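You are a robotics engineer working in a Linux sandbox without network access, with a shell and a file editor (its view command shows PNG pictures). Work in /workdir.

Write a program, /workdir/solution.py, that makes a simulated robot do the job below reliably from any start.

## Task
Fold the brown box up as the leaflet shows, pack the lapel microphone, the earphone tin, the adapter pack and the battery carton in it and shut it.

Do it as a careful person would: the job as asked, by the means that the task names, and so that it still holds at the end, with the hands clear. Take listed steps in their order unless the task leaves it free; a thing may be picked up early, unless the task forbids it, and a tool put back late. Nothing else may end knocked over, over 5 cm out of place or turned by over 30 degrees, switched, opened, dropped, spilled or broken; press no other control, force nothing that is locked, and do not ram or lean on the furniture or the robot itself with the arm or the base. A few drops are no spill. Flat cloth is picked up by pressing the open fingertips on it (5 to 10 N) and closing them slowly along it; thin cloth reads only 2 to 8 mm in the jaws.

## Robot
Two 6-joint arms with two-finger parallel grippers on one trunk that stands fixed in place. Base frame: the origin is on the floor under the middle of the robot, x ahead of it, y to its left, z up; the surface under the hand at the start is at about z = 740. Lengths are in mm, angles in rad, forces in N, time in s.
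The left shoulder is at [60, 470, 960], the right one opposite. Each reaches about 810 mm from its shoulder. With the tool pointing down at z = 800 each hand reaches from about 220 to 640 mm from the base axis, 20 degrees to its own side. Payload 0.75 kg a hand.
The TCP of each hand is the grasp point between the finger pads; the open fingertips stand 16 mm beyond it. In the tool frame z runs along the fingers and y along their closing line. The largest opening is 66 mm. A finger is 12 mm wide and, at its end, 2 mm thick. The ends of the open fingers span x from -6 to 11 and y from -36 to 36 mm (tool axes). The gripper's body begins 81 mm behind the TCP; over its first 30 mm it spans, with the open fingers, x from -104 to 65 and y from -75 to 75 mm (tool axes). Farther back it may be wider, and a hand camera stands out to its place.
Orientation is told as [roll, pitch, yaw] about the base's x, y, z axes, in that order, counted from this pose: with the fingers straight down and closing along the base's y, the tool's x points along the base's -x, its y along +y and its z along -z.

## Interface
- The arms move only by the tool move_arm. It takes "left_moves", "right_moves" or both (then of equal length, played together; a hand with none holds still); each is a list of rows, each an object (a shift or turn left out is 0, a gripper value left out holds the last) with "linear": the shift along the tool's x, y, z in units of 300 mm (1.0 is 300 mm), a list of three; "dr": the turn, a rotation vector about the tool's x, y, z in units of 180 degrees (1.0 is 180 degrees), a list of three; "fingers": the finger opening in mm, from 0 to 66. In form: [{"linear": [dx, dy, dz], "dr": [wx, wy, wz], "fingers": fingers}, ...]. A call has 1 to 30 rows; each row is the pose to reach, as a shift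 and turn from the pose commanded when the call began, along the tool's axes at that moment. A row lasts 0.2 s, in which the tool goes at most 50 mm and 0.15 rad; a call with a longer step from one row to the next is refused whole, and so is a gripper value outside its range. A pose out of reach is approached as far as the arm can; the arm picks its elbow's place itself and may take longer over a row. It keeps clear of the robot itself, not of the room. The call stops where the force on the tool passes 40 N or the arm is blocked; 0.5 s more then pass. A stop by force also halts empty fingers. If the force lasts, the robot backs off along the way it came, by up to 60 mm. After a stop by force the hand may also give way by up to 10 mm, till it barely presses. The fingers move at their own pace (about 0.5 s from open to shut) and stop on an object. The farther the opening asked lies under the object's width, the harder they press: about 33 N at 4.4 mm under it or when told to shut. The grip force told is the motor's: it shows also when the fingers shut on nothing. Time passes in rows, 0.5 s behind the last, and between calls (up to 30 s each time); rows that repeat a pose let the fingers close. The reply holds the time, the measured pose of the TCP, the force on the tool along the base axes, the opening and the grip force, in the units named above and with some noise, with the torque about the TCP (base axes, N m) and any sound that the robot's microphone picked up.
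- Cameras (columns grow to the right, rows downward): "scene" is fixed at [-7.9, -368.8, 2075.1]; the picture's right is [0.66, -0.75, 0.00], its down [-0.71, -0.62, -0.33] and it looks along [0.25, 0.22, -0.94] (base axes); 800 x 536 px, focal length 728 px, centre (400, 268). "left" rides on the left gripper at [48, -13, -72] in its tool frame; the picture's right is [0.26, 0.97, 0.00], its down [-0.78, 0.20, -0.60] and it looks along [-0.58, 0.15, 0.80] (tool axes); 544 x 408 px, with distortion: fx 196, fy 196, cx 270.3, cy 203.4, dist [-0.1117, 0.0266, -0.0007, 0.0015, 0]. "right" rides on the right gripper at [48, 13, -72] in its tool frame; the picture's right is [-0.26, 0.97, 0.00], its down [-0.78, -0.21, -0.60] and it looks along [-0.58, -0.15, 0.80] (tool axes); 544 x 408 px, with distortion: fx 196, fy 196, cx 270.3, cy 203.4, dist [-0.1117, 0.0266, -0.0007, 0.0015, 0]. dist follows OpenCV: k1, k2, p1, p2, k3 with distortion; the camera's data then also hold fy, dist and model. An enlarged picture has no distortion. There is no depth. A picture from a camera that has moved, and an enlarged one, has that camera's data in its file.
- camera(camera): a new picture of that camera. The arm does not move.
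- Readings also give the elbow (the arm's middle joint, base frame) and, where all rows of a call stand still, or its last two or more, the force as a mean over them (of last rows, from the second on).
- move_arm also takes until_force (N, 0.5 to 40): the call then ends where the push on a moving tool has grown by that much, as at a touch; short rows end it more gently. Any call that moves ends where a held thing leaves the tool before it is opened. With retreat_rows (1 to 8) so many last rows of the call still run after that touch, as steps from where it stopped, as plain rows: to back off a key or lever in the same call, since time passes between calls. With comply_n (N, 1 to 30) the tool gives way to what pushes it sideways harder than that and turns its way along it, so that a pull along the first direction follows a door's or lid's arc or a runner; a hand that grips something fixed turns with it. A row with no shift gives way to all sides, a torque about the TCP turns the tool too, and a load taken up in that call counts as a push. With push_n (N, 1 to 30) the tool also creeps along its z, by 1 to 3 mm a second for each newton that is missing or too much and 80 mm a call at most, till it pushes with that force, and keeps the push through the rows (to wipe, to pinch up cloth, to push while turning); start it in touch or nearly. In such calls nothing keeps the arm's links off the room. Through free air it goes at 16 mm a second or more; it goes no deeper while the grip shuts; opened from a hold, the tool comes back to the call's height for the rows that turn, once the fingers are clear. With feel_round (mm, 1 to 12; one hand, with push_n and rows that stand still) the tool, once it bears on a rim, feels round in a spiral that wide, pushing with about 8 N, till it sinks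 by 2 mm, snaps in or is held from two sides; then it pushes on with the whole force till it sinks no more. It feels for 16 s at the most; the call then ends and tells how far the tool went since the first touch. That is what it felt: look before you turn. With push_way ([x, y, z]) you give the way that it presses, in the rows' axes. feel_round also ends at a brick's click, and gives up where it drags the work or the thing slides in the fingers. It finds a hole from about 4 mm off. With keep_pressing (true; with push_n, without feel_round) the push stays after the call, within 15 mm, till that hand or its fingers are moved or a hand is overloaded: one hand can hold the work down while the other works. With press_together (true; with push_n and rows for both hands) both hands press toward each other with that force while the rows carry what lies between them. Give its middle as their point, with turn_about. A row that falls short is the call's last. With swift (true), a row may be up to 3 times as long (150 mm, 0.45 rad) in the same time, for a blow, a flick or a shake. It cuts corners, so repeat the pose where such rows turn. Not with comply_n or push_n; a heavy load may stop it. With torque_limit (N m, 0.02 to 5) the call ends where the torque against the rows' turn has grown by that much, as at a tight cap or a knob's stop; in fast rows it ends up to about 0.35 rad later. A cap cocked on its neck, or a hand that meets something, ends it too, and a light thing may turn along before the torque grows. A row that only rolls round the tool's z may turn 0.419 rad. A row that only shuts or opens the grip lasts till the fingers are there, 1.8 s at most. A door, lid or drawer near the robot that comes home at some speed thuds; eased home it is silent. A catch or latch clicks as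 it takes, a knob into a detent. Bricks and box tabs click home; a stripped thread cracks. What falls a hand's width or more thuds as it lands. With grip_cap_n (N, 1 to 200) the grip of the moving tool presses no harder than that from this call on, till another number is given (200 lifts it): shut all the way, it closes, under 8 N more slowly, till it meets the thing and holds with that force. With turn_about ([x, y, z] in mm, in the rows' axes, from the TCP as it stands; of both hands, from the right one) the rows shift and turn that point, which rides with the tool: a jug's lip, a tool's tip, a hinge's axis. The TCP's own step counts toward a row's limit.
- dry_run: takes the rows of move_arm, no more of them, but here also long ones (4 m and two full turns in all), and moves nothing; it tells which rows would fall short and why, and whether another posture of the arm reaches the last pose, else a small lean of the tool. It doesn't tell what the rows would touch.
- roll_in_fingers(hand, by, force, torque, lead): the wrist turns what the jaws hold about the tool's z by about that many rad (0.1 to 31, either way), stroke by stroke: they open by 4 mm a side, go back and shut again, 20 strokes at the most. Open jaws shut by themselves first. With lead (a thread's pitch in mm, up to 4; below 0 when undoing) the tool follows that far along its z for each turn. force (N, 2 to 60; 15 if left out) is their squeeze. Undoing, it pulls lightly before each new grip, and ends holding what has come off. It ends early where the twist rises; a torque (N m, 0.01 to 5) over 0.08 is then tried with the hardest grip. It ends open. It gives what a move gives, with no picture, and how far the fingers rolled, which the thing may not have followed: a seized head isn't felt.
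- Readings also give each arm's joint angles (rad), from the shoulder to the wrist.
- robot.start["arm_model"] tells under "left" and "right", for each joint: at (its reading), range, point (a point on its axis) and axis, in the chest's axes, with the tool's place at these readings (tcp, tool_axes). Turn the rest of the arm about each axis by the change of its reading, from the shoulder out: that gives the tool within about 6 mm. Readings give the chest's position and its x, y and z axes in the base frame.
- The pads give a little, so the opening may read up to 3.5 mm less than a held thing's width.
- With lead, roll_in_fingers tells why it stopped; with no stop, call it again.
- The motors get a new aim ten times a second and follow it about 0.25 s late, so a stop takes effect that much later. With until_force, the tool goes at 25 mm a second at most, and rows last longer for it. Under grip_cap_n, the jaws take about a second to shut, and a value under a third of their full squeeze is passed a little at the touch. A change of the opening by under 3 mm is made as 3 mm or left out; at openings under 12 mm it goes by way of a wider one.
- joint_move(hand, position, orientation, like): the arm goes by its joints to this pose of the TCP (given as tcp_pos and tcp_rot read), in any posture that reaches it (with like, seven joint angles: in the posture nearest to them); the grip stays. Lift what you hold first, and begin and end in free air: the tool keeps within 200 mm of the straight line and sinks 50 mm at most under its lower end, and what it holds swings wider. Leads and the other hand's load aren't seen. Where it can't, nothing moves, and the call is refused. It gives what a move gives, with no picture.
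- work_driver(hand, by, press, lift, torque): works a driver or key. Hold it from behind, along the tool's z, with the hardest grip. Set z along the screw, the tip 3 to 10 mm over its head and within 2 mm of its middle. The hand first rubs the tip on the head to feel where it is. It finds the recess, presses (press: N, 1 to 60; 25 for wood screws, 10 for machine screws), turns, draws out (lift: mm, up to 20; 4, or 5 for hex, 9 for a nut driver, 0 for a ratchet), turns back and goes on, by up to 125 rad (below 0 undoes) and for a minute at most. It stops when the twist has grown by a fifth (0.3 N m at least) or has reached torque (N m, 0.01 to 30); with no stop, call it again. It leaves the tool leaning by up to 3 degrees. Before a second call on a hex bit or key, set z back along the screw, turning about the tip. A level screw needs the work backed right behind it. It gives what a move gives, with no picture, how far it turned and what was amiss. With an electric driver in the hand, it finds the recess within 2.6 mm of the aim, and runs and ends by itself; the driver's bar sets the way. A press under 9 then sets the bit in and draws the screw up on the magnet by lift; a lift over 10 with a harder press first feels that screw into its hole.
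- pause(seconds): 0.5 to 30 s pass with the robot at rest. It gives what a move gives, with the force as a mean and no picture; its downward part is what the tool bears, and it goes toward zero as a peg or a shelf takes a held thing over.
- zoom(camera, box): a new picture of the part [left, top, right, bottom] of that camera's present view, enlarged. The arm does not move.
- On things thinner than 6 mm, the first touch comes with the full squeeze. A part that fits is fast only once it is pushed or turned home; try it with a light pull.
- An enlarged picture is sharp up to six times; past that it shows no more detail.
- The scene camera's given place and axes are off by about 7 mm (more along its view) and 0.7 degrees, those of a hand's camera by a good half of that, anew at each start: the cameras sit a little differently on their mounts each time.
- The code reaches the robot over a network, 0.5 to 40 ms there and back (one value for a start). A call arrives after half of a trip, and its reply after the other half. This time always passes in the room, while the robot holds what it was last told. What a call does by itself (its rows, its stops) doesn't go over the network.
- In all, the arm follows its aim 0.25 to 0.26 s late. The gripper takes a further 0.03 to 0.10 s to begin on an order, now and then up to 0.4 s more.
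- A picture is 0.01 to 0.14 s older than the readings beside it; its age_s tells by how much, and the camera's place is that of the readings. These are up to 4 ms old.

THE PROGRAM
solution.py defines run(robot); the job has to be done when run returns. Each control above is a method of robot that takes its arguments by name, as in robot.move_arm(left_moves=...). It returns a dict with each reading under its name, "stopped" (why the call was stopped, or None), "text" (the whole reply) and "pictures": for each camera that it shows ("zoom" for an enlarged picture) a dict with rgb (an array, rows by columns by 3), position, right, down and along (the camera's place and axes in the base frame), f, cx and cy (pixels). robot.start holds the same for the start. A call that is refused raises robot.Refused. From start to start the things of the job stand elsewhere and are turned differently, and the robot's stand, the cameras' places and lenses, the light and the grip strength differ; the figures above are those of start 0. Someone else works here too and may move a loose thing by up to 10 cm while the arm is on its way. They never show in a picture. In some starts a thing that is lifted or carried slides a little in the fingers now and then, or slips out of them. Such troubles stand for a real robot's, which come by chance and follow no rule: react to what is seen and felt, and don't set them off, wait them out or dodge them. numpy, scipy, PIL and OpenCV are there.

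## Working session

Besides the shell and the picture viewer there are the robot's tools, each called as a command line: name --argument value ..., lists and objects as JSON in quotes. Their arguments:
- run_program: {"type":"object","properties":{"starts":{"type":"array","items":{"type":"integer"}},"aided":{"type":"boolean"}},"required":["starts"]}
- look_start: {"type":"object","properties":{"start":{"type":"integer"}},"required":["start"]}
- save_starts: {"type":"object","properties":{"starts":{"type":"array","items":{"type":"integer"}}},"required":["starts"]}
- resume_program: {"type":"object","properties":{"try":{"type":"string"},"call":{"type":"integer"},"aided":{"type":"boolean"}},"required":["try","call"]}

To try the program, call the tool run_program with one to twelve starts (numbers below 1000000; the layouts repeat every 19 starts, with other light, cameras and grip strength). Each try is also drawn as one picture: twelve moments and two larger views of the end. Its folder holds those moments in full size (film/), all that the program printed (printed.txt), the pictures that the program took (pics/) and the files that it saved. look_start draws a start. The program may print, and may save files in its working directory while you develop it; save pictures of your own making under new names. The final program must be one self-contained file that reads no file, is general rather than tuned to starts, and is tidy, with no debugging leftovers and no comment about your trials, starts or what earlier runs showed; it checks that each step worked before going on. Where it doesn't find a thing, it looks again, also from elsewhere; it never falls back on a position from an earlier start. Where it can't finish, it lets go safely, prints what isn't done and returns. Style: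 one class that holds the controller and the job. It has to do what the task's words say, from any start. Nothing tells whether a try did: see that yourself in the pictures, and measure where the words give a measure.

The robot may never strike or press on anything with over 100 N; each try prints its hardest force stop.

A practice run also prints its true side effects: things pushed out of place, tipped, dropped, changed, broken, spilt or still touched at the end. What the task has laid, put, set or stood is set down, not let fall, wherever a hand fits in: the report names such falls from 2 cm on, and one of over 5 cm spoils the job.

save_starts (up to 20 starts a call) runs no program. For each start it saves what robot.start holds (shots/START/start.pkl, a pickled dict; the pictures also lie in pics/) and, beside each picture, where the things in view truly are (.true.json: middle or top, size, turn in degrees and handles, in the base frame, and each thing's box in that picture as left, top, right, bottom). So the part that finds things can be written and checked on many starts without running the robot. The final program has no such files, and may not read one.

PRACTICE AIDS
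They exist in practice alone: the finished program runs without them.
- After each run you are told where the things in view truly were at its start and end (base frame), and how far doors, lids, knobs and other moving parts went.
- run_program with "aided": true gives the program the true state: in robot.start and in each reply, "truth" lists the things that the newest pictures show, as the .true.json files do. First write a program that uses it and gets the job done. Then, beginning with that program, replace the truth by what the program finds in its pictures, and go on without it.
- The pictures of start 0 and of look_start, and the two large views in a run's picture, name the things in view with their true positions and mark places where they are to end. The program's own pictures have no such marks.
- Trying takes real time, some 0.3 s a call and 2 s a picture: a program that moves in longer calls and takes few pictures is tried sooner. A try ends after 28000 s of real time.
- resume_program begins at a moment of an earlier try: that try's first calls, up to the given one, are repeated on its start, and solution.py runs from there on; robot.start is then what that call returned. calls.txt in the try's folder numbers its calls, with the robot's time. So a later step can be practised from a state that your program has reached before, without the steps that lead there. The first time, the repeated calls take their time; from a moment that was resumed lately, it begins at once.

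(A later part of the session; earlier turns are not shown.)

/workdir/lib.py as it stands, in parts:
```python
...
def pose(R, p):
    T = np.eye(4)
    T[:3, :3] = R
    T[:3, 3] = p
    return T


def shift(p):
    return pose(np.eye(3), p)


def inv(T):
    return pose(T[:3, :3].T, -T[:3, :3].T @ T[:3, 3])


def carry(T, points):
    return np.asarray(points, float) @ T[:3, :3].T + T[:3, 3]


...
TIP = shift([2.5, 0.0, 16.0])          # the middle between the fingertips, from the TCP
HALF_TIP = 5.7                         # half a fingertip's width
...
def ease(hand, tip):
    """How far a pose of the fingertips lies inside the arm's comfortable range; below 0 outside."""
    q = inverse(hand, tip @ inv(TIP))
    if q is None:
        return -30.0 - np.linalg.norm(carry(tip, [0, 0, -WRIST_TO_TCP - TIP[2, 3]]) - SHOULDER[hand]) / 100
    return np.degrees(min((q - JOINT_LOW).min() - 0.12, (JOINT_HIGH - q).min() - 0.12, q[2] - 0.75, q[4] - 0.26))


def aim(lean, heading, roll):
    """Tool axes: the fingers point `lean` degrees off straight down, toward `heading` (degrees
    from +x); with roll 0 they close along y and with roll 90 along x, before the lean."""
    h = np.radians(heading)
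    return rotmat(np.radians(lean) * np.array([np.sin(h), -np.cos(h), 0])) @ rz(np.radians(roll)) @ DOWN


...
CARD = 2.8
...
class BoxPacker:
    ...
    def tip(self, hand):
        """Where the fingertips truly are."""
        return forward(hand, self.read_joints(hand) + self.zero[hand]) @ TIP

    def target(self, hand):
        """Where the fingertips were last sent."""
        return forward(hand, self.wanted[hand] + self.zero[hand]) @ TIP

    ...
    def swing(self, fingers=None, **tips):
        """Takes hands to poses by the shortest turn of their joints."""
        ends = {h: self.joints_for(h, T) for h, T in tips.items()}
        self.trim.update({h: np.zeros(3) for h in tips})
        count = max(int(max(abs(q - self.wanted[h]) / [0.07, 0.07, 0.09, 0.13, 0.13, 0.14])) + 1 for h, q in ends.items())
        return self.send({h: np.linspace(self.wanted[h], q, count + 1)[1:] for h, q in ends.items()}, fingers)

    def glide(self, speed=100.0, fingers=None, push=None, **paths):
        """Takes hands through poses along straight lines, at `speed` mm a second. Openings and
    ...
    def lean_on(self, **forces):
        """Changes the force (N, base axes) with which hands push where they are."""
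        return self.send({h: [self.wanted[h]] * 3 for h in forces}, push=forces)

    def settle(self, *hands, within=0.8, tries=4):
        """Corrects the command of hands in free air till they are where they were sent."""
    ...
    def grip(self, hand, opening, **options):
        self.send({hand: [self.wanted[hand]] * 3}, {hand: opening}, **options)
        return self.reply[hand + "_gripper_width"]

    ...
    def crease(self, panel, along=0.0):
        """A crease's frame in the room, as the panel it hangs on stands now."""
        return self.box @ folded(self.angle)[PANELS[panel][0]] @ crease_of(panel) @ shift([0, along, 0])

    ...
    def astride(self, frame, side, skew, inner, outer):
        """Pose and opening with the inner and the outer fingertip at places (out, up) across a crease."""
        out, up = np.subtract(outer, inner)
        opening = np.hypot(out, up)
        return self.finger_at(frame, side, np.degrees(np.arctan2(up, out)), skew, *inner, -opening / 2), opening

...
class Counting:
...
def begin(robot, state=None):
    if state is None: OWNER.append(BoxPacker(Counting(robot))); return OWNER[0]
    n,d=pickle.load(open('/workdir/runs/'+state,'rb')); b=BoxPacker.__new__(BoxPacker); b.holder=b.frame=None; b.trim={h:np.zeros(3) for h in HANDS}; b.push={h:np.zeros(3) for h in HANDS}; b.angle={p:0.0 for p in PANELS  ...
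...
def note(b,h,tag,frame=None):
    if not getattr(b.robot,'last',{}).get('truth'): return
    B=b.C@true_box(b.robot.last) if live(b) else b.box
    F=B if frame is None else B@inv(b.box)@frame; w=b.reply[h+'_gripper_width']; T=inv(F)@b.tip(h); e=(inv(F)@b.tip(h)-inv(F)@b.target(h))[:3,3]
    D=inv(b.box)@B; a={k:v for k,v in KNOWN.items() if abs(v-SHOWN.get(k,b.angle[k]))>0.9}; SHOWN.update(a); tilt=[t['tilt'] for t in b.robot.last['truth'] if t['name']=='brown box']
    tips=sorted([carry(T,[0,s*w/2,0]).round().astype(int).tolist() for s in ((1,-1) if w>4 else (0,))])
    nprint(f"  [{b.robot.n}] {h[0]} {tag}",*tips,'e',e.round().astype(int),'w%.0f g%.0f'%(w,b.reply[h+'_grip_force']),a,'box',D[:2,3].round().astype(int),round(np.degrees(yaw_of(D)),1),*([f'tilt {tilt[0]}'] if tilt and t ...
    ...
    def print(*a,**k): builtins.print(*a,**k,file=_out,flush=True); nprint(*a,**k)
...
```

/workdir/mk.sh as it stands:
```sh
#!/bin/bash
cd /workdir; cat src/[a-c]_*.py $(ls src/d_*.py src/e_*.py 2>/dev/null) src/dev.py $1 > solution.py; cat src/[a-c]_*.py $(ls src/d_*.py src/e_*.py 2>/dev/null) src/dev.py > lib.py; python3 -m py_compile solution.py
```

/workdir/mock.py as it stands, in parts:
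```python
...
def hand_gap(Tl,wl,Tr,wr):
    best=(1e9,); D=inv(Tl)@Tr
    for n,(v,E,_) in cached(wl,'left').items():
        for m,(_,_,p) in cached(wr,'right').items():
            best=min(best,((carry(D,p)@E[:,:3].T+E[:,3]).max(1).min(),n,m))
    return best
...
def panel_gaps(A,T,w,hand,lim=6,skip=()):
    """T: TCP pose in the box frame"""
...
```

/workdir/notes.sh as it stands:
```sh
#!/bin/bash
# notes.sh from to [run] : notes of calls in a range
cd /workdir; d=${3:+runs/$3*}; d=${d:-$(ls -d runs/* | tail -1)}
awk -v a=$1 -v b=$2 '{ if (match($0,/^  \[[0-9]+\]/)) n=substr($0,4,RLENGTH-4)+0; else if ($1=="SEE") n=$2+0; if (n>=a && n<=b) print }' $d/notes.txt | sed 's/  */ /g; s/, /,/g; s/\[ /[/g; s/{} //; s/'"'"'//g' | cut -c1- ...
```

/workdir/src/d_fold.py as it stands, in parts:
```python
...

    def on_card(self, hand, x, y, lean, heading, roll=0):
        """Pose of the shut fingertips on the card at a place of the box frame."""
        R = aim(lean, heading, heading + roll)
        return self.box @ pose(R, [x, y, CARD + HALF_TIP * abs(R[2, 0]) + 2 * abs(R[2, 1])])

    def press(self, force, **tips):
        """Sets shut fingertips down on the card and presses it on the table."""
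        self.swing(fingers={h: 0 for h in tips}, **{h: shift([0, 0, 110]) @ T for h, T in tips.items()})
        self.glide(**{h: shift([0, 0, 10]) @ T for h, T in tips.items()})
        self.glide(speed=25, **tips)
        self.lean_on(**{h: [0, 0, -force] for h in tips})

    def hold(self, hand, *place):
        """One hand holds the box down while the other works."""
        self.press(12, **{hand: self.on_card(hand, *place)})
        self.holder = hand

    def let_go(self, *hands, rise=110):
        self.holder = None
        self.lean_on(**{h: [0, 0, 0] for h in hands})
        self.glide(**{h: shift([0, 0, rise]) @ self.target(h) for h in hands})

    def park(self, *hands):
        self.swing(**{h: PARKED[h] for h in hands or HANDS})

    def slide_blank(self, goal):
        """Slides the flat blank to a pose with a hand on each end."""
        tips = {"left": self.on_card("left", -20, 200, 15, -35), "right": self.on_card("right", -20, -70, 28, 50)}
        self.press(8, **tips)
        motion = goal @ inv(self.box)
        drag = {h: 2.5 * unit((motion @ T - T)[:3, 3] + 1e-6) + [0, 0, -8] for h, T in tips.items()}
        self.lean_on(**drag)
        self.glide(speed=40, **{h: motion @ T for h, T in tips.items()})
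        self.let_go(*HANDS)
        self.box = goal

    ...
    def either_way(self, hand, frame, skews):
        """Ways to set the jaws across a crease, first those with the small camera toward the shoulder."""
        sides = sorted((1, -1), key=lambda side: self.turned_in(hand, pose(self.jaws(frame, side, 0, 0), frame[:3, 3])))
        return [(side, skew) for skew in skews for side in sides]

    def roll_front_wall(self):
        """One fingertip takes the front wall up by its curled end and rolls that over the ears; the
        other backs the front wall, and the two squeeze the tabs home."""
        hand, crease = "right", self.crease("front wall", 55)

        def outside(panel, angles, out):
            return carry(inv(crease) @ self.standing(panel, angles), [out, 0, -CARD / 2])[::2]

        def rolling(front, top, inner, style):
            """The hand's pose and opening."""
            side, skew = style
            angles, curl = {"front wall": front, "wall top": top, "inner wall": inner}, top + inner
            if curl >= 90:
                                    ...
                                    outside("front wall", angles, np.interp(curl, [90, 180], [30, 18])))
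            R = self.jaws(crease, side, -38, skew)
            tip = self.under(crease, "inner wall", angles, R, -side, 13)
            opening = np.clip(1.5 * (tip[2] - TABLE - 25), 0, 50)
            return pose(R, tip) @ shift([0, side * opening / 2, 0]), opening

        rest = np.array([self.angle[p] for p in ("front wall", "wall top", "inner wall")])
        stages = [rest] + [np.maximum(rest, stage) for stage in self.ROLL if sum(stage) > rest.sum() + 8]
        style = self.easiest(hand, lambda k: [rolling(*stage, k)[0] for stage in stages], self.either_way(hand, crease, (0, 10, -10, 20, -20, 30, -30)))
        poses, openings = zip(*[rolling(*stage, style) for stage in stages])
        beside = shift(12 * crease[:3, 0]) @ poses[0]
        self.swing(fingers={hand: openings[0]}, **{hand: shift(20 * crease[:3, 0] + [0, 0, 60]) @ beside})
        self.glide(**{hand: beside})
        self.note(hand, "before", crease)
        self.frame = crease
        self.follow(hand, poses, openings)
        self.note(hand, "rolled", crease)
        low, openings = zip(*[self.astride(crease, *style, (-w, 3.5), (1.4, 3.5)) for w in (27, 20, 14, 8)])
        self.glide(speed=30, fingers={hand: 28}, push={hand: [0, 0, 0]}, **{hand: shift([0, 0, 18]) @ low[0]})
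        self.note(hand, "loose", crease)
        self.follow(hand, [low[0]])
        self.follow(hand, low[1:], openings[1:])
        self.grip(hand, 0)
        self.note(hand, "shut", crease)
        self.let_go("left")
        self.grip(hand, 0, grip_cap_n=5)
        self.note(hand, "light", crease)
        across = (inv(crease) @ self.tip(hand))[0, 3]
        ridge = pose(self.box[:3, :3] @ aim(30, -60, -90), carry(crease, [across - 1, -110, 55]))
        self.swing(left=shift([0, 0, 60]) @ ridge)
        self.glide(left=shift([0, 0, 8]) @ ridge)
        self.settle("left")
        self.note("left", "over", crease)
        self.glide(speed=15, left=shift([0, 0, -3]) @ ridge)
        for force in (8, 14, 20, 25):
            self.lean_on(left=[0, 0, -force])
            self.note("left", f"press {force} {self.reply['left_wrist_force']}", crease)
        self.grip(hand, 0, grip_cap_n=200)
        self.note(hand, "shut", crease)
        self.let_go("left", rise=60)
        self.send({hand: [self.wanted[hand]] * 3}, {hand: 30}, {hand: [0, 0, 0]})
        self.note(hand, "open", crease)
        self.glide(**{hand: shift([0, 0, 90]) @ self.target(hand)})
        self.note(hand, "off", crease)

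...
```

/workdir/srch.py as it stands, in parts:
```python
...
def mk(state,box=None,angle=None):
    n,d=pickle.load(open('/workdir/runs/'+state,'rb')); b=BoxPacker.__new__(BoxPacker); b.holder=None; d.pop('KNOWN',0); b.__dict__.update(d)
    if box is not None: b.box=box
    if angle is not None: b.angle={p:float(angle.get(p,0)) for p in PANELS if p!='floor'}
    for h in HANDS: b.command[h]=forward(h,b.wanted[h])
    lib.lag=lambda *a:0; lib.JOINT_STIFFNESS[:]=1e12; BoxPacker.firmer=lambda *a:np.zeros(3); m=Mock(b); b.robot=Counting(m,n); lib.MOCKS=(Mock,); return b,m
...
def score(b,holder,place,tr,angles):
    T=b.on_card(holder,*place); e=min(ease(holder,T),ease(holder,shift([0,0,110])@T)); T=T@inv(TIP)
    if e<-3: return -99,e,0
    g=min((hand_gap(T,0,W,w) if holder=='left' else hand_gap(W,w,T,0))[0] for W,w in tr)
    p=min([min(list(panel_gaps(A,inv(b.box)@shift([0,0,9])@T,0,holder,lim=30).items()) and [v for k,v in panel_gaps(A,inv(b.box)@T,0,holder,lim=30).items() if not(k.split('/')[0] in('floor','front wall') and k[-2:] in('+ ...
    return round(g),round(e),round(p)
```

```bash
cd /workdir; cat > t1.py <<'E'
from srch import *
A={'near side':89,'far side':89,'near front ear':90,'far front ear':90,'near back ear':85,'far back ear':85,'front wall':90,'wall top':60,'inner wall':120}
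for bx in (430,463):
  b,m=mk('029_start14/state_171.pkl',pose(np.eye(3),[bx,90,740]),A); res=[]
  for al,skew in ((-55,10),(-48,15),(-45,20)):
        cr=b.crease('front wall',al); side=-1
        W,w=b.astride(cr,side,skew,(-8,4),(1,4)); er=ease('right',W)
        W=W@inv(TIP); print(al,skew,round(er),{k:v for k,v in panel_gaps(A,inv(b.box)@W,w,'right',lim=12).items() if 'side' in k or 'f' not in k[-3:]})
        for x in (60,82):
          for lean in (42,50,58):
            for head in (-75,-90,-105):
              for roll in (0,45,90,-45):
                T=b.box@pose(aim(lean,head,head+roll),[x,-87,57]); e=min(ease('left',T),ease('left',shift([0,0,40])@T))
                if e<0: continue
                g=min(hand_gap(shift([0,0,dz])@T@inv(TIP),0,W,w)[0] for dz in (0,25))
                p=min(list(panel_gaps(A,inv(b.box)@T@inv(TIP),0,'left',lim=30,skip=('f+1','f-1')).values())+[30])
                res.append((round(g),round(e),p,'R',al,skew,'L',x,lean,head,roll))
  res.sort(reverse=True); print(bx); seen=set()
  for r in res:
      k=(r[4],r[7],r[8]==58)
      if k not in seen and len(seen)<7: seen.add(k); print(r)
E
time python3 t1.py
```

```text
-55 10 8 {}
-48 15 9 {}
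-45 20 10 {}
430
(45, 2, 5.7, 'R', -45, 20, 'L', 60, 58, -105, -45)
(38, 2, 5.7, 'R', -48, 15, 'L', 60, 58, -105, -45)
(37, 7, 4.2, 'R', -55, 10, 'L', 82, 58, -90, -45)
(36, 7, 4.2, 'R', -48, 15, 'L', 82, 58, -90, -45)
(35, 7, 4.2, 'R', -45, 20, 'L', 82, 58, -90, -45)
(31, 3, 14.4, 'R', -45, 20, 'L', 60, 50, -105, -45)
(31, 2, 5.7, 'R', -55, 10, 'L', 60, 58, -105, -45)
-55 10 4 {}
-48 15 5 {}
-45 20 7 {}
463
(37, 1, 4.2, 'R', -55, 10, 'L', 82, 58, -90, -45)
(36, 1, 4.2, 'R', -48, 15, 'L', 82, 58, -90, -45)
(35, 1, 4.2, 'R', -45, 20, 'L', 82, 58, -90, -45)
(32, 5, 3.9, 'R', -45, 20, 'L', 60, 58, -90, -45)
(29, 5, 3.9, 'R', -48, 15, 'L', 60, 58, -90, -45)
(26, 1, 12.4, 'R', -55, 10, 'L', 82, 50, -90, -45)
(23, 1, 12.4, 'R', -48, 15, 'L', 82, 50, -90, -45)
real	0m3.770s
user	0m3.713s
sys	0m0.104s
```

```bash
cd /workdir; python3 - <<'E'
s=open('src/d_fold.py').read()
s=s.replace('hand, crease = "right", self.crease("front wall", 55)\n','hand, crease = "right", self.crease("front wall", -55)\n')
a=s.index("    def on_card"); b=s.index("    def press")
s=s[:a]+'''    def on_card(self, x, y, lean, heading, roll=0, z=CARD):
        """Pose with the lowest corner of the shut fingertips at a place of the box frame."""
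        R = aim(lean, heading, heading + roll)
        return self.box @ pose(R, [x, y, z]) @ shift([HALF_TIP, 2, 0] * np.clip(10 * R[2], -1, 1))

'''+s[b:]
s=s.replace('self.on_card("left", ','self.on_card(').replace('self.on_card("right", ','self.on_card(').replace("self.on_card(hand, *place)","self.on_card(*place)")
s=s.replace('''        across = (inv(crease) @ self.tip(hand))[0, 3]
        ridge = pose(self.box[:3, :3] @ aim(30, -60, -90), carry(crease, [across - 1, -110, 55]))
''','''        ridge = self.on_card(75, (inv(self.box) @ self.tip(hand))[1, 3] + 3.5, 50, -90, -45, z=55.5)
''')
s=s.replace("self.either_way(hand, crease, (0, 10, -10, 20, -20, 30, -30)))","self.either_way(hand, crease, (10, 5, 0, 15, -10, 20, -20)))")
s=s.replace("self.swing(left=shift([0, 0, 60]) @ ridge)","self.swing(left=shift([10, 20, 40]) @ ridge)")
s=s.replace('self.let_go("left", rise=60)','self.let_go("left", rise=25)\n        self.glide(left=shift([0, 120, 60]) @ self.target("left"))')
open('src/d_fold.py','w').write(s)
s=open('srch.py').read().replace("b.on_card(holder,*place)","b.on_card(*place)"); open('srch.py','w').write(s)
E
cat > e12.py <<'E'
def run(robot):
    b=begin(robot,'031_start14/state_275.pkl')
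    b.hold('left',-10,48,35,-82)
    b.roll_front_wall()
    b.park(); b.see('wall')
E
./mk.sh e12.py; python3 mock.py e12.py | tail -3
```

```text
RESUME 031_start14 275
  easiest right (-1, 10) 9.3
MOCK {'left q5': (16.1, 27), 'right lim': (15.0, 21), 'right table': (6.5, (11, 'rail')), 'l far side/cam': (7.8, 31)}
```

resume_program --try "031_start14" --call 275 --aided true

```text
start 14: the program ran to its end; ended at 583 s after 49 calls; force stops 0; side effects: kit box front is still touched; kit box inner is still touched; picture: runs/032_start14/film.png
truly, at the start (base frame, mm): brown box middle [427.0, 28.0, 741.0], turned -6.0 degrees; lapel microphone middle [560.0, -266.0, 754.0], turned -80.0 degrees; brown box inside top [427.0, 30.0, 743.0], turned -6.0 degrees; earphone tin middle [480.0, -276.0, 754.0], turned -83.0 degrees; adapter pack middle [405.0, -284.0, 754.0], turned -86.0 degrees; battery carton middle [339.0, -292.0, 753.0], turned -79.0 degrees; goods tray middle [453.0, -279.0, 745.0], turned -83.0 degrees; brown box left side middle [307.0, 42.0, 741.0], turned to 0.0 degrees (shut 90.0, open 0.0); brown box left front ear middle [294.0, -75.0, 741.0], turned to -0.0 degrees (shut 90.0, open 0.0); brown box front wall middle [414.0, -87.0, 741.0], turned to -0.0 degrees (shut 90.0, open 0.0); brown box inner wall middle [408.0, -142.0, 741.0], turned to 0.0 degrees (shut 90.0, open 0.0); brown box wall top middle [411.0, -115.0, 741.0], turned to -0.0 degrees (shut 90.0, open 0.0); brown box left back ear middle [320.0, 157.0, 741.0], turned to 0.0 degrees (shut 90.0, open 0.0); brown box back wall middle [440.0, 144.0, 741.0], turned to -0.0 degrees (shut 90.0, open 0.0); brown box right side middle [548.0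, 14.0, 741.0], turned to 0.0 degrees (shut 90.0, open 0.0); brown box right front ear middle [534.0, -102.0, 741.0], turned to -0.0 degrees (shut 90.0, open 0.0)
truly, at the end (base frame, mm): brown box middle [335.0, -459.0, 919.0], turned -2.0 degrees; lapel microphone middle [560.0, -266.0, 754.0], turned -80.0 degrees; brown box inside top [336.0, -457.0, 919.0], turned -2.0 degrees; earphone tin middle [480.0, -276.0, 754.0], turned -83.0 degrees; brown box left front ear middle [295.0, -523.0, 1005.0], turned to 89.4 degrees (shut 90.0, open 0.0); brown box front wall middle [358.0, -529.0, 981.0], turned to 86.9 degrees (shut 90.0, open 0.0); brown box inner wall middle [359.0, -510.0, 980.0], turned to 100.3 degrees (shut 90.0, open 0.0); brown box wall top middle [367.0, -515.0, 1002.0], turned to 47.8 degrees (shut 90.0, open 0.0); brown box left side middle [254.0, -444.0, 976.0], turned to 88.7 degrees (shut 90.0, open 0.0); brown box right front ear middle [420.0, -527.0, 953.0], turned to 89.4 degrees (shut 90.0, open 0.0); brown box right side middle [434.0, -451.0, 902.0], turned to 88.9 degrees (shut 90.0, open 0.0); brown box left back ear middle [266.0, -366.0, 925.0], turned to 86.5 degrees (shut 90.0, open 0.0); brown box back wall middle [318.0, -357.0, 867.0], turned to 1.5 degrees (shut 90.0, open 0.0); brown box right back ear middle [395.0, -371.0, 872.0], turned to 87.0 degrees (shut 90.0, open 0.0); brown box lid middle [303.0, -256.0, 821.0], turned to 1.7 degrees (shut 90.0, open 0.0); brown box left lid wing middle [200.0, -250.0, 862.0], turned to 0.5 degrees (shut 90.0, open 0.0)
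truly, parts that move: brown box left side turns from 90 (shut) to 0 (open) degrees: 0 at the start, 0 to 88.7 on the way, 88.7 at the end; brown box left front ear turns from 90 (shut) to 0 (open) degrees: -0 at the start, -0 to 90.9 on the way, 89.4 at the end; brown box front wall turns from 90 (shut) to 0 (open) degrees: -0 at the start, -0.2 to 90.6 on the way, 86.9 at the end; brown box inner wall turns from 90 (shut) to 0 (open) degrees: 0 at the start, 0 to 126.4 on the way, 100.3 at the end; brown box wall top turns from 90 (shut) to 0 (open) degrees: -0 at the start, -0 to 71.3 on the way, 47.8 at the end; brown box left back ear turns from 90 (shut) to 0 (open) degrees: 0 at the start, 0 to 87 on the way, 86.5 at the end; brown box back wall turns from 90 (shut) to 0 (open) degrees: -0 at the start, -1 to 1.5 on the way, 1.5 at the end; brown box right side turns from 90 (shut) to 0 (open) degrees: 0 at the start, 0 to 89.6 on the way, 88.9 at the end
```

```bash
cd /workdir; ./notes.sh 243 999 
```

```text
 [281] r before [104,3,18] e [0 3 1] w0 g18 box [0 0] -0.1
 [282] r f0 [-2. -1. 1.] [91,2,16] e [0 2 0] w0 g19 box [0 0] -0.1
 [283] r f1 [-4. -4. 3.] [70,4,44] [96,3,24] e [7 4 -2] w34 g0 {front wall: 11.6,wall top: 16.9,inner wall: 41.4} box [1 -1] -0.1
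 [284] r f2 [-5. -2. 4.] [50,4,57] [89,3,27] e [7 4 0] w49 g0 {front wall: 21.2,wall top: 22.5,inner wall: 51.8} box [1 -1] -0.2
 [285] r f3 [-5. 2. 2.] [24,1,65] [63,1,35] e [1 2 2] w49 g0 {front wall: 37.0,wall top: 24.8,inner wall: 62.2} box [2 -1] -0.6
 [286] r f4 [-6. 1. 2.] [-3,-1,70] [15,-1,23] e [-5 -6 1] w50 g0 {far side: 88.5,front wall: 59.0,wall top: 23.9,far front ear: 86.9,inner wall: 63.2} box [2 -1] -0.6
 [287] r f5 [-4. 1. 0.] [-19,-1,63] [9,0,26] e [-6 -5 0] w47 g1 {front wall: 71.0,far front ear: 88.0,inner wall: 72.4} box [2 -1] -0.6
 [288] r f6 [-3. -0. 1.] [-32,0,58] [4,1,30] e [-6 -4 3] w46 g1 {front wall: 84.9,wall top: 22.0,near front ear: 88.9,far front ear: 89.2} box [2 -2] -0.8
STOP stopped in row 3 (right hand): the held thing left the tool; the commanded pose is now the measured one []
 [289] r f7 [0. 0. 0.] [-34,1,47] [1,1,28] e [0 0 0] w39 g1 {front wall: 90.3,near front ear: 90.8,inner wall: 85.8} box [2 -1] -0.8
 [290] r f8 [0. 0. 0.] [-35,2,45] [2,3,31] e [-5 -2 5] w40 g0 {inner wall: 88.6} box [2 0] -0.6
 [291] r f9 [1. 0. -3.] [-29,5,35] [3,5,28] e [-2 1 3] w34 g0 {front wall: 88.4,near front ear: 89.4,inner wall: 109.4} box [2 0] -0.5
STOP stopped in row 3 (right hand): the held thing left the tool; the commanded pose is now the measured one []
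 [292] r f10 [0. 0. 0.] [-24,5,29] [0,5,27] e [0 0 0] w24 g3 {front wall: 89.7,wall top: 24.6,inner wall: 120.1} box [2 0] -0.4
 [293] r f11 [0. 0. 0.] [-18,6,28] [0,6,28] e [-2 2 7] w19 g5 {near side: 86.6,wall top: 29.9,inner wall: 125.4} box [3 -1] -0.4
 [294] r f12 [0. 1. -4.] [-13,6,28] [0,6,28] e [-3 3 9] w13 g25 {wall top: 38.8} box [3 -1] -0.4
 [294] r rolled [-13,6,28] [0,6,28] e [-3 3 9] w13 g25 box [3 -1] -0.4
 [295] r loose [-27,5,27] [1,5,26] e [0 2 4] w28 g2 {front wall: 88.7,wall top: 28.4,inner wall: 114.9} box [3 -1] -0.4
 [296] r f0 [0. 1. -2.] [-27,6,9] [0,6,8] e [-1 4 4] w28 g2 {front wall: 90.1,inner wall: 125.3} box [3 0] -0.3
STOP stopped in row 1 (right hand): the held thing left the tool; the commanded pose is now the measured one []
 [297] r f0 [0. 0. 0.] [-20,4,5] [0,4,5] e [0 0 0] w21 g6 {near side: 87.8,wall top: 36.9,inner wall: 126.4} box [3 0] -0.1
 [298] r f1 [0. 0. 0.] [-16,4,5] [0,4,5] e [-1 0 0] w16 g6 {wall top: 44.6,inner wall: 124.8} box [3 -1] -0.5
STOP stopped in row 1 (right hand): the held thing left the tool; the commanded pose is now the measured one []
 [299] r f2 [0. 0. 0.] [-9,4,5] [0,4,5] e [0 0 0] w8 g24 {wall top: 57.8,inner wall: 121.5} box [2 0] -0.5
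 [300] r shut [-9,4,5] [0,4,5] e [0 0 0] w8 g24 box [2 0] -0.5
 [303] r light [-9,4,5] [0,4,5] e [0 0 0] w9 g7 {wall top: 59.5,inner wall: 119.9} box [1 0] -0.2
 [309] l over [-5,126,67] e [-1 0 1] w0 g21 box [2 1] -0.0
 [311] l press 8 [-6.5,4.5,13.3] [-4,126,55] e [0 0 0] w0 g21 box [2 1] -0.1 tilt 1
 [312] l press 14 [3.0,-1.4,17.1] [-4,126,55] e [1 0 0] w0 g20 {back wall: -1.0,wall top: 60.6,inner wall: 118.8} box [2 0] -0.2 tilt 1
 [313] l press 20 [1.6,0.3,21.5] [-6,127,53] e [-1 1 -2] w0 g21 {back wall: 0.0,wall top: 69.7,inner wall: 110.4} box [2 0] -0.1 tilt 1
 [314] l press 25 [-0.5,0.4,9.4] [-22,114,15] e [-17 -12 -40] w0 g21 {wall top: 71.3,inner wall: 108.8} box [2 0] -0.1 tilt 1
 [315] r shut [-9,4,7] [0,4,6] e [-1 0 2] w8 g26 box [2 0] -0.1 tilt 1
 [319] r open [-28,3,8] [1,3,7] e [-2 0 3] w29 g3 {front wall: 88.0,wall top: 53.2,inner wall: 102.6} box [3 -7] -0.1
 [320] r off [-30,7,97] [-2,7,96] e [-2 0 2] w28 g1 box [-1 -10] -0.9 tilt 13
SEE 324 wall [331. -459.] -2.3 {front wall: 86.9,wall top: 47.8,inner wall: 100.3,back wall: 1.5,lid: 1.7,near side: 88.7,near front ear: 89.4,near back ear: 86.5,far side: 88.9,far front ear: 89.4,far back ear: 87.0}
```

```bash
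cd /workdir; cat > t1.py <<'E'
from srch import *
A={'near side':89,'far side':89,'near front ear':90,'far front ear':90,'near back ear':85,'far back ear':85,'front wall':90,'wall top':60,'inner wall':120}
for bx in (430,463):
  b,m=mk('029_start14/state_171.pkl',pose(np.eye(3),[bx,90,740]),A); res=[]
  cr=b.crease('front wall',-55); W,w=b.astride(cr,-1,10,(-8,4),(1,4)); W=W@inv(TIP)
  Ws=[(W,8),(shift([0,0,30])@W,50),(shift([0,0,60])@W,50)]
  for x in (20,40,60):
          for lean in (25,32,40):
            for head in (-60,-75,-90,-105):
              for roll in (0,45,90,-45,-90):
                T=b.on_card(x,-76,lean,head,roll); e=min(ease('left',T),ease('left',shift([0,30,20])@T))
                if e<0: continue
                g=min(hand_gap(T@inv(TIP),0,W,w)[0] for W,w in Ws)
                p=min([v for k,v in panel_gaps(A,inv(b.box)@T@inv(TIP),0,'left',lim=30).items() if not(k[-2:] in('+1','-1') and k.split('/')[0] in('floor','inner wall','far front ear','front wall','wall top'))]+[30])
                res.append((round(g),round(e),p,'L',x,lean,head,roll))
  res=[r for r in res if r[2]>5]; res.sort(reverse=True); print(bx); seen=set()
  for r in res:
      k=(r[4],r[5])
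      if k not in seen and len(seen)<6: seen.add(k); print(r)
  print([(lean,head,roll,round(ease('right',b.on_card(-50,-78,lean,head,roll,z=52)))) for lean in (45,55) for head in (75,90) for roll in (0,90,-90)])
E
time python3 t1.py
```

```text
430
(9, 10, 18.5, 'L', 60, 32, -60, 90)
(8, 6, 16.2, 'L', 60, 25, -75, 90)
(6, 6, 9.0, 'L', 60, 40, -90, 90)
(1, 11, 21.7, 'L', 40, 25, -60, 90)
(0, 9, 15.4, 'L', 40, 40, -90, 90)
(0, 6, 14.5, 'L', 20, 40, -105, 90)
[(45, 75, 0, 2), (45, 75, 90, 1), (45, 75, -90, 3), (45, 90, 0, 17), (45, 90, 90, 0), (45, 90, -90, 17), (55, 75, 0, 10), (55, 75, 90, 11), (55, 75, -90, 11), (55, 90, 0, 21), (55, 90, 90, 21), (55, 90, -90, 21)]
463
(9, 7, 18.5, 'L', 60, 32, -60, 90)
(8, 0, 16.2, 'L', 60, 25, -75, 90)
(3, 5, 15.2, 'L', 60, 40, -60, 90)
(1, 7, 21.7, 'L', 40, 25, -60, 90)
(0, 4, 15.4, 'L', 40, 40, -90, 90)
(-1, 10, 20.6, 'L', 40, 32, -60, 90)
[(45, 75, 0, 5), (45, 75, 90, -8), (45, 75, -90, 6), (45, 90, 0, 19), (45, 90, 90, -5), (45, 90, -90, 19), (55, 75, 0, 11), (55, 75, 90, 11), (55, 75, -90, 11), (55, 90, 0, 18), (55, 90, 90, 18), (55, 90, -90, 18)]
real	0m4.899s
user	0m4.713s
sys	0m0.168s
```

```bash
cd /workdir; python3 - <<'E'
s=open('src/d_fold.py').read()
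s=s.replace('self.crease("front wall", -55)','self.crease("front wall", -50)')
s=s.replace("self.astride(crease, *style, (-w, 3.5), (1.4, 3.5))","self.astride(crease, style[0], 18, (-w, 4), (1.4, 4))")
a=s.index('''        self.let_go("left")
        self.grip(hand, 0, grip_cap_n=5)'''); b=s.index("    ROLL =")
s=s[:a]+'''        self.seat_tabs()

    def seat_tabs(self):
        """While the right hand clamps the rolled wall, the left sets a fingertip against its foot;
        then the right presses on its top."""
        self.let_go("left", rise=20)
        middle = (inv(self.box) @ self.tip("right"))[1, 3]
        foot = self.on_card(72, middle + 14, 32, -60, 90)
        self.glide(left=[shift([0, 50, 15]) @ foot, shift([0, 4, 6]) @ foot])
        self.settle("left")
        self.glide(speed=15, left=foot)
        self.lean_on(left=[0, 0, -10])
        self.holder = "left"
        self.note("left", "foot")
        self.grip("right", 40)
        self.note("right", "open")
        self.glide(right=[shift([0, -8, 0]) @ self.target("right"), shift([0, -8, 55]) @ self.target("right"), shift([0, -50, 70]) @ self.target("right")])
        self.note("right", "off")
        ridge = self.on_card(-35, middle + 11, 52, 90, z=51)
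        self.swing(fingers={"right": 0}, right=shift([0, -15, 30]) @ ridge)
        self.glide(right=shift([0, 0, 12]) @ ridge)
        self.settle("right")
        self.holder = None
        self.glide(speed=15, right=ridge)
        self.note("right", "on")
        outward = -self.box[:3, 1]
        for force in (8, 14, 20, 25):
            self.lean_on(right=[0, 0, -force])
            self.note("right", f"press {force} {self.reply['right_wrist_force']}")
        for force in (5, 10, 15):
            self.lean_on(left=force * outward, right=[0, 0, -25] - force * outward / 2)
            self.note("left", f"push {force} {self.reply['left_wrist_force']}")
        self.note("right", "end")
        self.lean_on(left=[0, 0, 0], right=[0, 0, 0])
        self.glide(left=[shift([0, 30, 5]) @ foot, shift([0, 60, 90]) @ foot], right=[shift([0, 0, 30]) @ ridge, shift([0, -30, 60]) @ ridge])
        self.note("right", "off")

'''+s[b:]
open('src/d_fold.py','w').write(s)
E
./mk.sh e12.py; python3 mock.py e12.py | tail -1
```

```text
MOCK {'left q5': (8.7, 28), 'right lim': (15.3, 18), 'right table': (6.5, (11, 'rail')), 'hands': (16.9, (29, 'body', 'd405')), 'l far back ear/rail': (6.0, 29)}
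```

resume_program --try "031_start14" --call 275 --aided true

```text
start 14: the program ran to its end; ended at 596 s after 58 calls; force stops 0; side effects: none; picture: runs/033_start14/film.png
truly, at the start (base frame, mm): brown box middle [427.0, 28.0, 741.0], turned -6.0 degrees; lapel microphone middle [560.0, -266.0, 754.0], turned -80.0 degrees; brown box inside top [427.0, 30.0, 743.0], turned -6.0 degrees; earphone tin middle [480.0, -276.0, 754.0], turned -83.0 degrees; adapter pack middle [405.0, -284.0, 754.0], turned -86.0 degrees; battery carton middle [339.0, -292.0, 753.0], turned -79.0 degrees; goods tray middle [453.0, -279.0, 745.0], turned -83.0 degrees; brown box left side middle [307.0, 42.0, 741.0], turned to 0.0 degrees (shut 90.0, open 0.0); brown box left front ear middle [294.0, -75.0, 741.0], turned to -0.0 degrees (shut 90.0, open 0.0); brown box front wall middle [414.0, -87.0, 741.0], turned to -0.0 degrees (shut 90.0, open 0.0); brown box inner wall middle [408.0, -142.0, 741.0], turned to 0.0 degrees (shut 90.0, open 0.0); brown box wall top middle [411.0, -115.0, 741.0], turned to -0.0 degrees (shut 90.0, open 0.0); brown box left back ear middle [320.0, 157.0, 741.0], turned to 0.0 degrees (shut 90.0, open 0.0); brown box back wall middle [440.0, 144.0, 741.0], turned to -0.0 degrees (shut 90.0, open 0.0); brown box right side middle [548.0, 14.0, 741.0], turned to 0.0 degrees (shut 90.0, open 0.0); brown box right front ear middle [534.0, -102.0, 741.0], turned to -0.0 degrees (shut 90.0, open 0.0)
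truly, at the end (base frame, mm): brown box middle [420.0, 78.0, 741.0], turned 9.0 degrees; lapel microphone middle [560.0, -266.0, 754.0], turned -80.0 degrees; brown box inside top [420.0, 80.0, 743.0], turned 9.0 degrees; earphone tin middle [480.0, -276.0, 754.0], turned -83.0 degrees; adapter pack middle [405.0, -284.0, 754.0], turned -86.0 degrees; battery carton middle [339.0, -292.0, 753.0], turned -79.0 degrees; brown box lid flap middle [366.0, 407.0, 742.0], turned to 0.2 degrees (shut 90.0, open 0.0); brown box lid middle [383.0, 302.0, 742.0], turned to -0.0 degrees (shut 90.0, open 0.0); brown box left lid wing middle [273.0, 288.0, 742.0], turned to 0.5 degrees (shut 90.0, open 0.0); brown box right lid wing middle [493.0, 323.0, 742.0], turned to 0.3 degrees (shut 90.0, open 0.0); goods tray middle [453.0, -279.0, 745.0], turned -83.0 degrees; brown box back wall middle [401.0, 193.0, 742.0], turned to 0.0 degrees (shut 90.0, open 0.0); brown box left back ear middle [336.0, 155.0, 767.0], turned to 86.7 degrees (shut 90.0, open 0.0)
truly, parts that move: brown box left side turns from 90 (shut) to 0 (open) degrees: 0 at the start, 0 to 88.3 on the way, 87.6 at the end; brown box left front ear turns from 90 (shut) to 0 (open) degrees: -0 at the start, -0 to 91.2 on the way, 86.6 at the end; brown box front wall turns from 90 (shut) to 0 (open) degrees: -0 at the start, -0 to 90.6 on the way, 52.2 at the end; brown box inner wall turns from 90 (shut) to 0 (open) degrees: 0 at the start, 0 to 126 on the way, 73.1 at the end; brown box wall top turns from 90 (shut) to 0 (open) degrees: -0 at the start, -0 to 70.6 on the way, 39 at the end; brown box left back ear turns from 90 (shut) to 0 (open) degrees: 0 at the start, 0 to 86.9 on the way, 86.7 at the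 end; brown box back wall turns from 90 (shut) to 0 (open) degrees: -0 at the start, -0.8 to 0.2 on the way, 0 at the end; brown box right side turns from 90 (shut) to 0 (open) degrees: 0 at the start, 0 to 89.6 on the way, 88.9 at the end
```

```bash
cd /workdir; ./notes.sh 296 999 
```

```text
 [296] r f0 [1. 2. -2.] [-28,4,10] [1,5,10] e [0 1 4] w28 g2 {front wall: 89.8,inner wall: 122.9} box [3 -1] -0.7
STOP stopped in row 1 (right hand): the held thing left the tool; the commanded pose is now the measured one []
 [297] r f0 [0. 0. 0.] [-20,5,8] [0,5,8] e [0 0 0] w20 g5 {wall top: 38.4,inner wall: 125.5} box [3 -1] -0.4
 [298] r f1 [0. 0. 0.] [-16,5,7] [0,5,7] e [-1 2 2] w16 g4 {wall top: 46.4,inner wall: 123.8} box [4 0] -0.1
STOP stopped in row 1 (right hand): the held thing left the tool; the commanded pose is now the measured one []
 [299] r f2 [0. 0. 0.] [-9,5,7] [0,5,7] e [0 0 0] w8 g24 {wall top: 57.7,inner wall: 121.6} box [2 -1] -0.9
 [300] r shut [-9,5,7] [0,5,7] e [0 0 0] w8 g23 box [2 -1] -0.9
 [310] l foot [74,-74,3] e [2 0 -1] w0 g20 {wall top: 59.7,inner wall: 119.8} box [1 1] -0.3 tilt 1
 [311] r open [-46,-107,9] [-46,-67,10] e [-1 1 1] w40 g0 {wall top: 55.4,inner wall: 117.2} box [1 1] -0.1
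 [312] r off [-59,-157,80] [-59,-117,81] e [-1 -1 2] w40 g0 box [1 1] -0.1
 [320] r on [-36,-72,55] e [0 1 0] w0 g19 box [1 0] -0.1
 [321] r press 8 [0.6,-0.7,10.9] [-36,-71,55] e [0 1 -1] w0 g18 box [1 0] -0.1
 [322] r press 14 [-1.3,1.0,16.7] [-36,-71,54] e [0 1 -1] w0 g19 {wall top: 62.0,inner wall: 111.5} box [1 0] -0.1
 [323] r press 20 [3.0,4.5,21.9] [-36,-71,54] e [0 1 -2] w0 g19 {near side: 88.0,wall top: 64.1,inner wall: 109.5} box [1 0] -0.1
 [324] r press 25 [-3.2,-0.7,28.1] [-35,-71,53] e [0 1 -3] w0 g19 {wall top: 70.6,inner wall: 103.7} box [1 0] -0.1
 [325] l push 5 [-5.4,7.7,0.8] [74,-74,3] e [2 0 -1] w0 g20 box [1 0] -0.1
 [326] l push 10 [-6.8,11.5,-1.3] [75,-74,4] e [2 -1 0] w0 g20 box [1 0] -0.5
 [327] l push 15 [-4.0,10.7,0.2] [71,-74,8] e [0 -8 4] w0 g20 {wall top: 69.0,near front ear: 90.9,inner wall: 105.3} box [5 -4] -3.2
 [327] r end [-37,-69,53] e [-1 2 -3] w0 g19 box [5 -4] -3.2
 [329] r off [-40,-80,113] e [-1 -1 -2] w0 g19 {front wall: 52.2,wall top: 39.0,near front ear: 86.6,far front ear: 86.5,inner wall: 73.1} box [5 -26] -5.7
SEE 333 wall [417. 77.] 8.8 {front wall: 52.2,wall top: 39.0,inner wall: 73.1,near side: 87.6,near front ear: 86.6,near back ear: 86.7,far side: 88.9,far front ear: 86.5,far back ear: 87.2}
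```

```bash
cd /workdir; python3 - <<'E'
s=open('src/d_fold.py').read()
a=s.index('''        foot = self.on_card(72, middle + 14'''); b=s.index('''        self.settle("left")
        self.glide(speed=15, left=foot)''')
s=s[:a]+'''        R = aim(32, -60, 30)
        corners = np.array([[x * HALF_TIP, y * 16, 0] for x in (-1, 1) for y in (-1, 1)]) @ R.T
        foot = self.box @ pose(R, [66, middle + 5, CARD] - corners.min(0) * [0, 1, 1])
        self.glide(fingers={"left": 28}, left=[shift([0, 50, 15]) @ foot, shift([0, 5, 6]) @ foot])
'''+s[b:]
a=s.index('''        for force in (5, 10, 15):'''); b=s.index('''        self.note("right", "end")''')
s=s[:a]+'''        for opening in (32, 36):
            self.grip("left", opening)
            self.note("left", f"push {self.reply['left_wrist_force']}")
'''+s[b:]
s=s.replace("        outward = -self.box[:3, 1]\n","")
open('src/d_fold.py','w').write(s)
E
./mk.sh e12.py; python3 mock.py e12.py | tail -1
```

```text
MOCK {'left q5': (8.5, 28), 'right lim': (15.3, 18), 'right table': (6.5, (11, 'rail')), 'hands': (11.3, (29, 'cam', 'd405'))}
```

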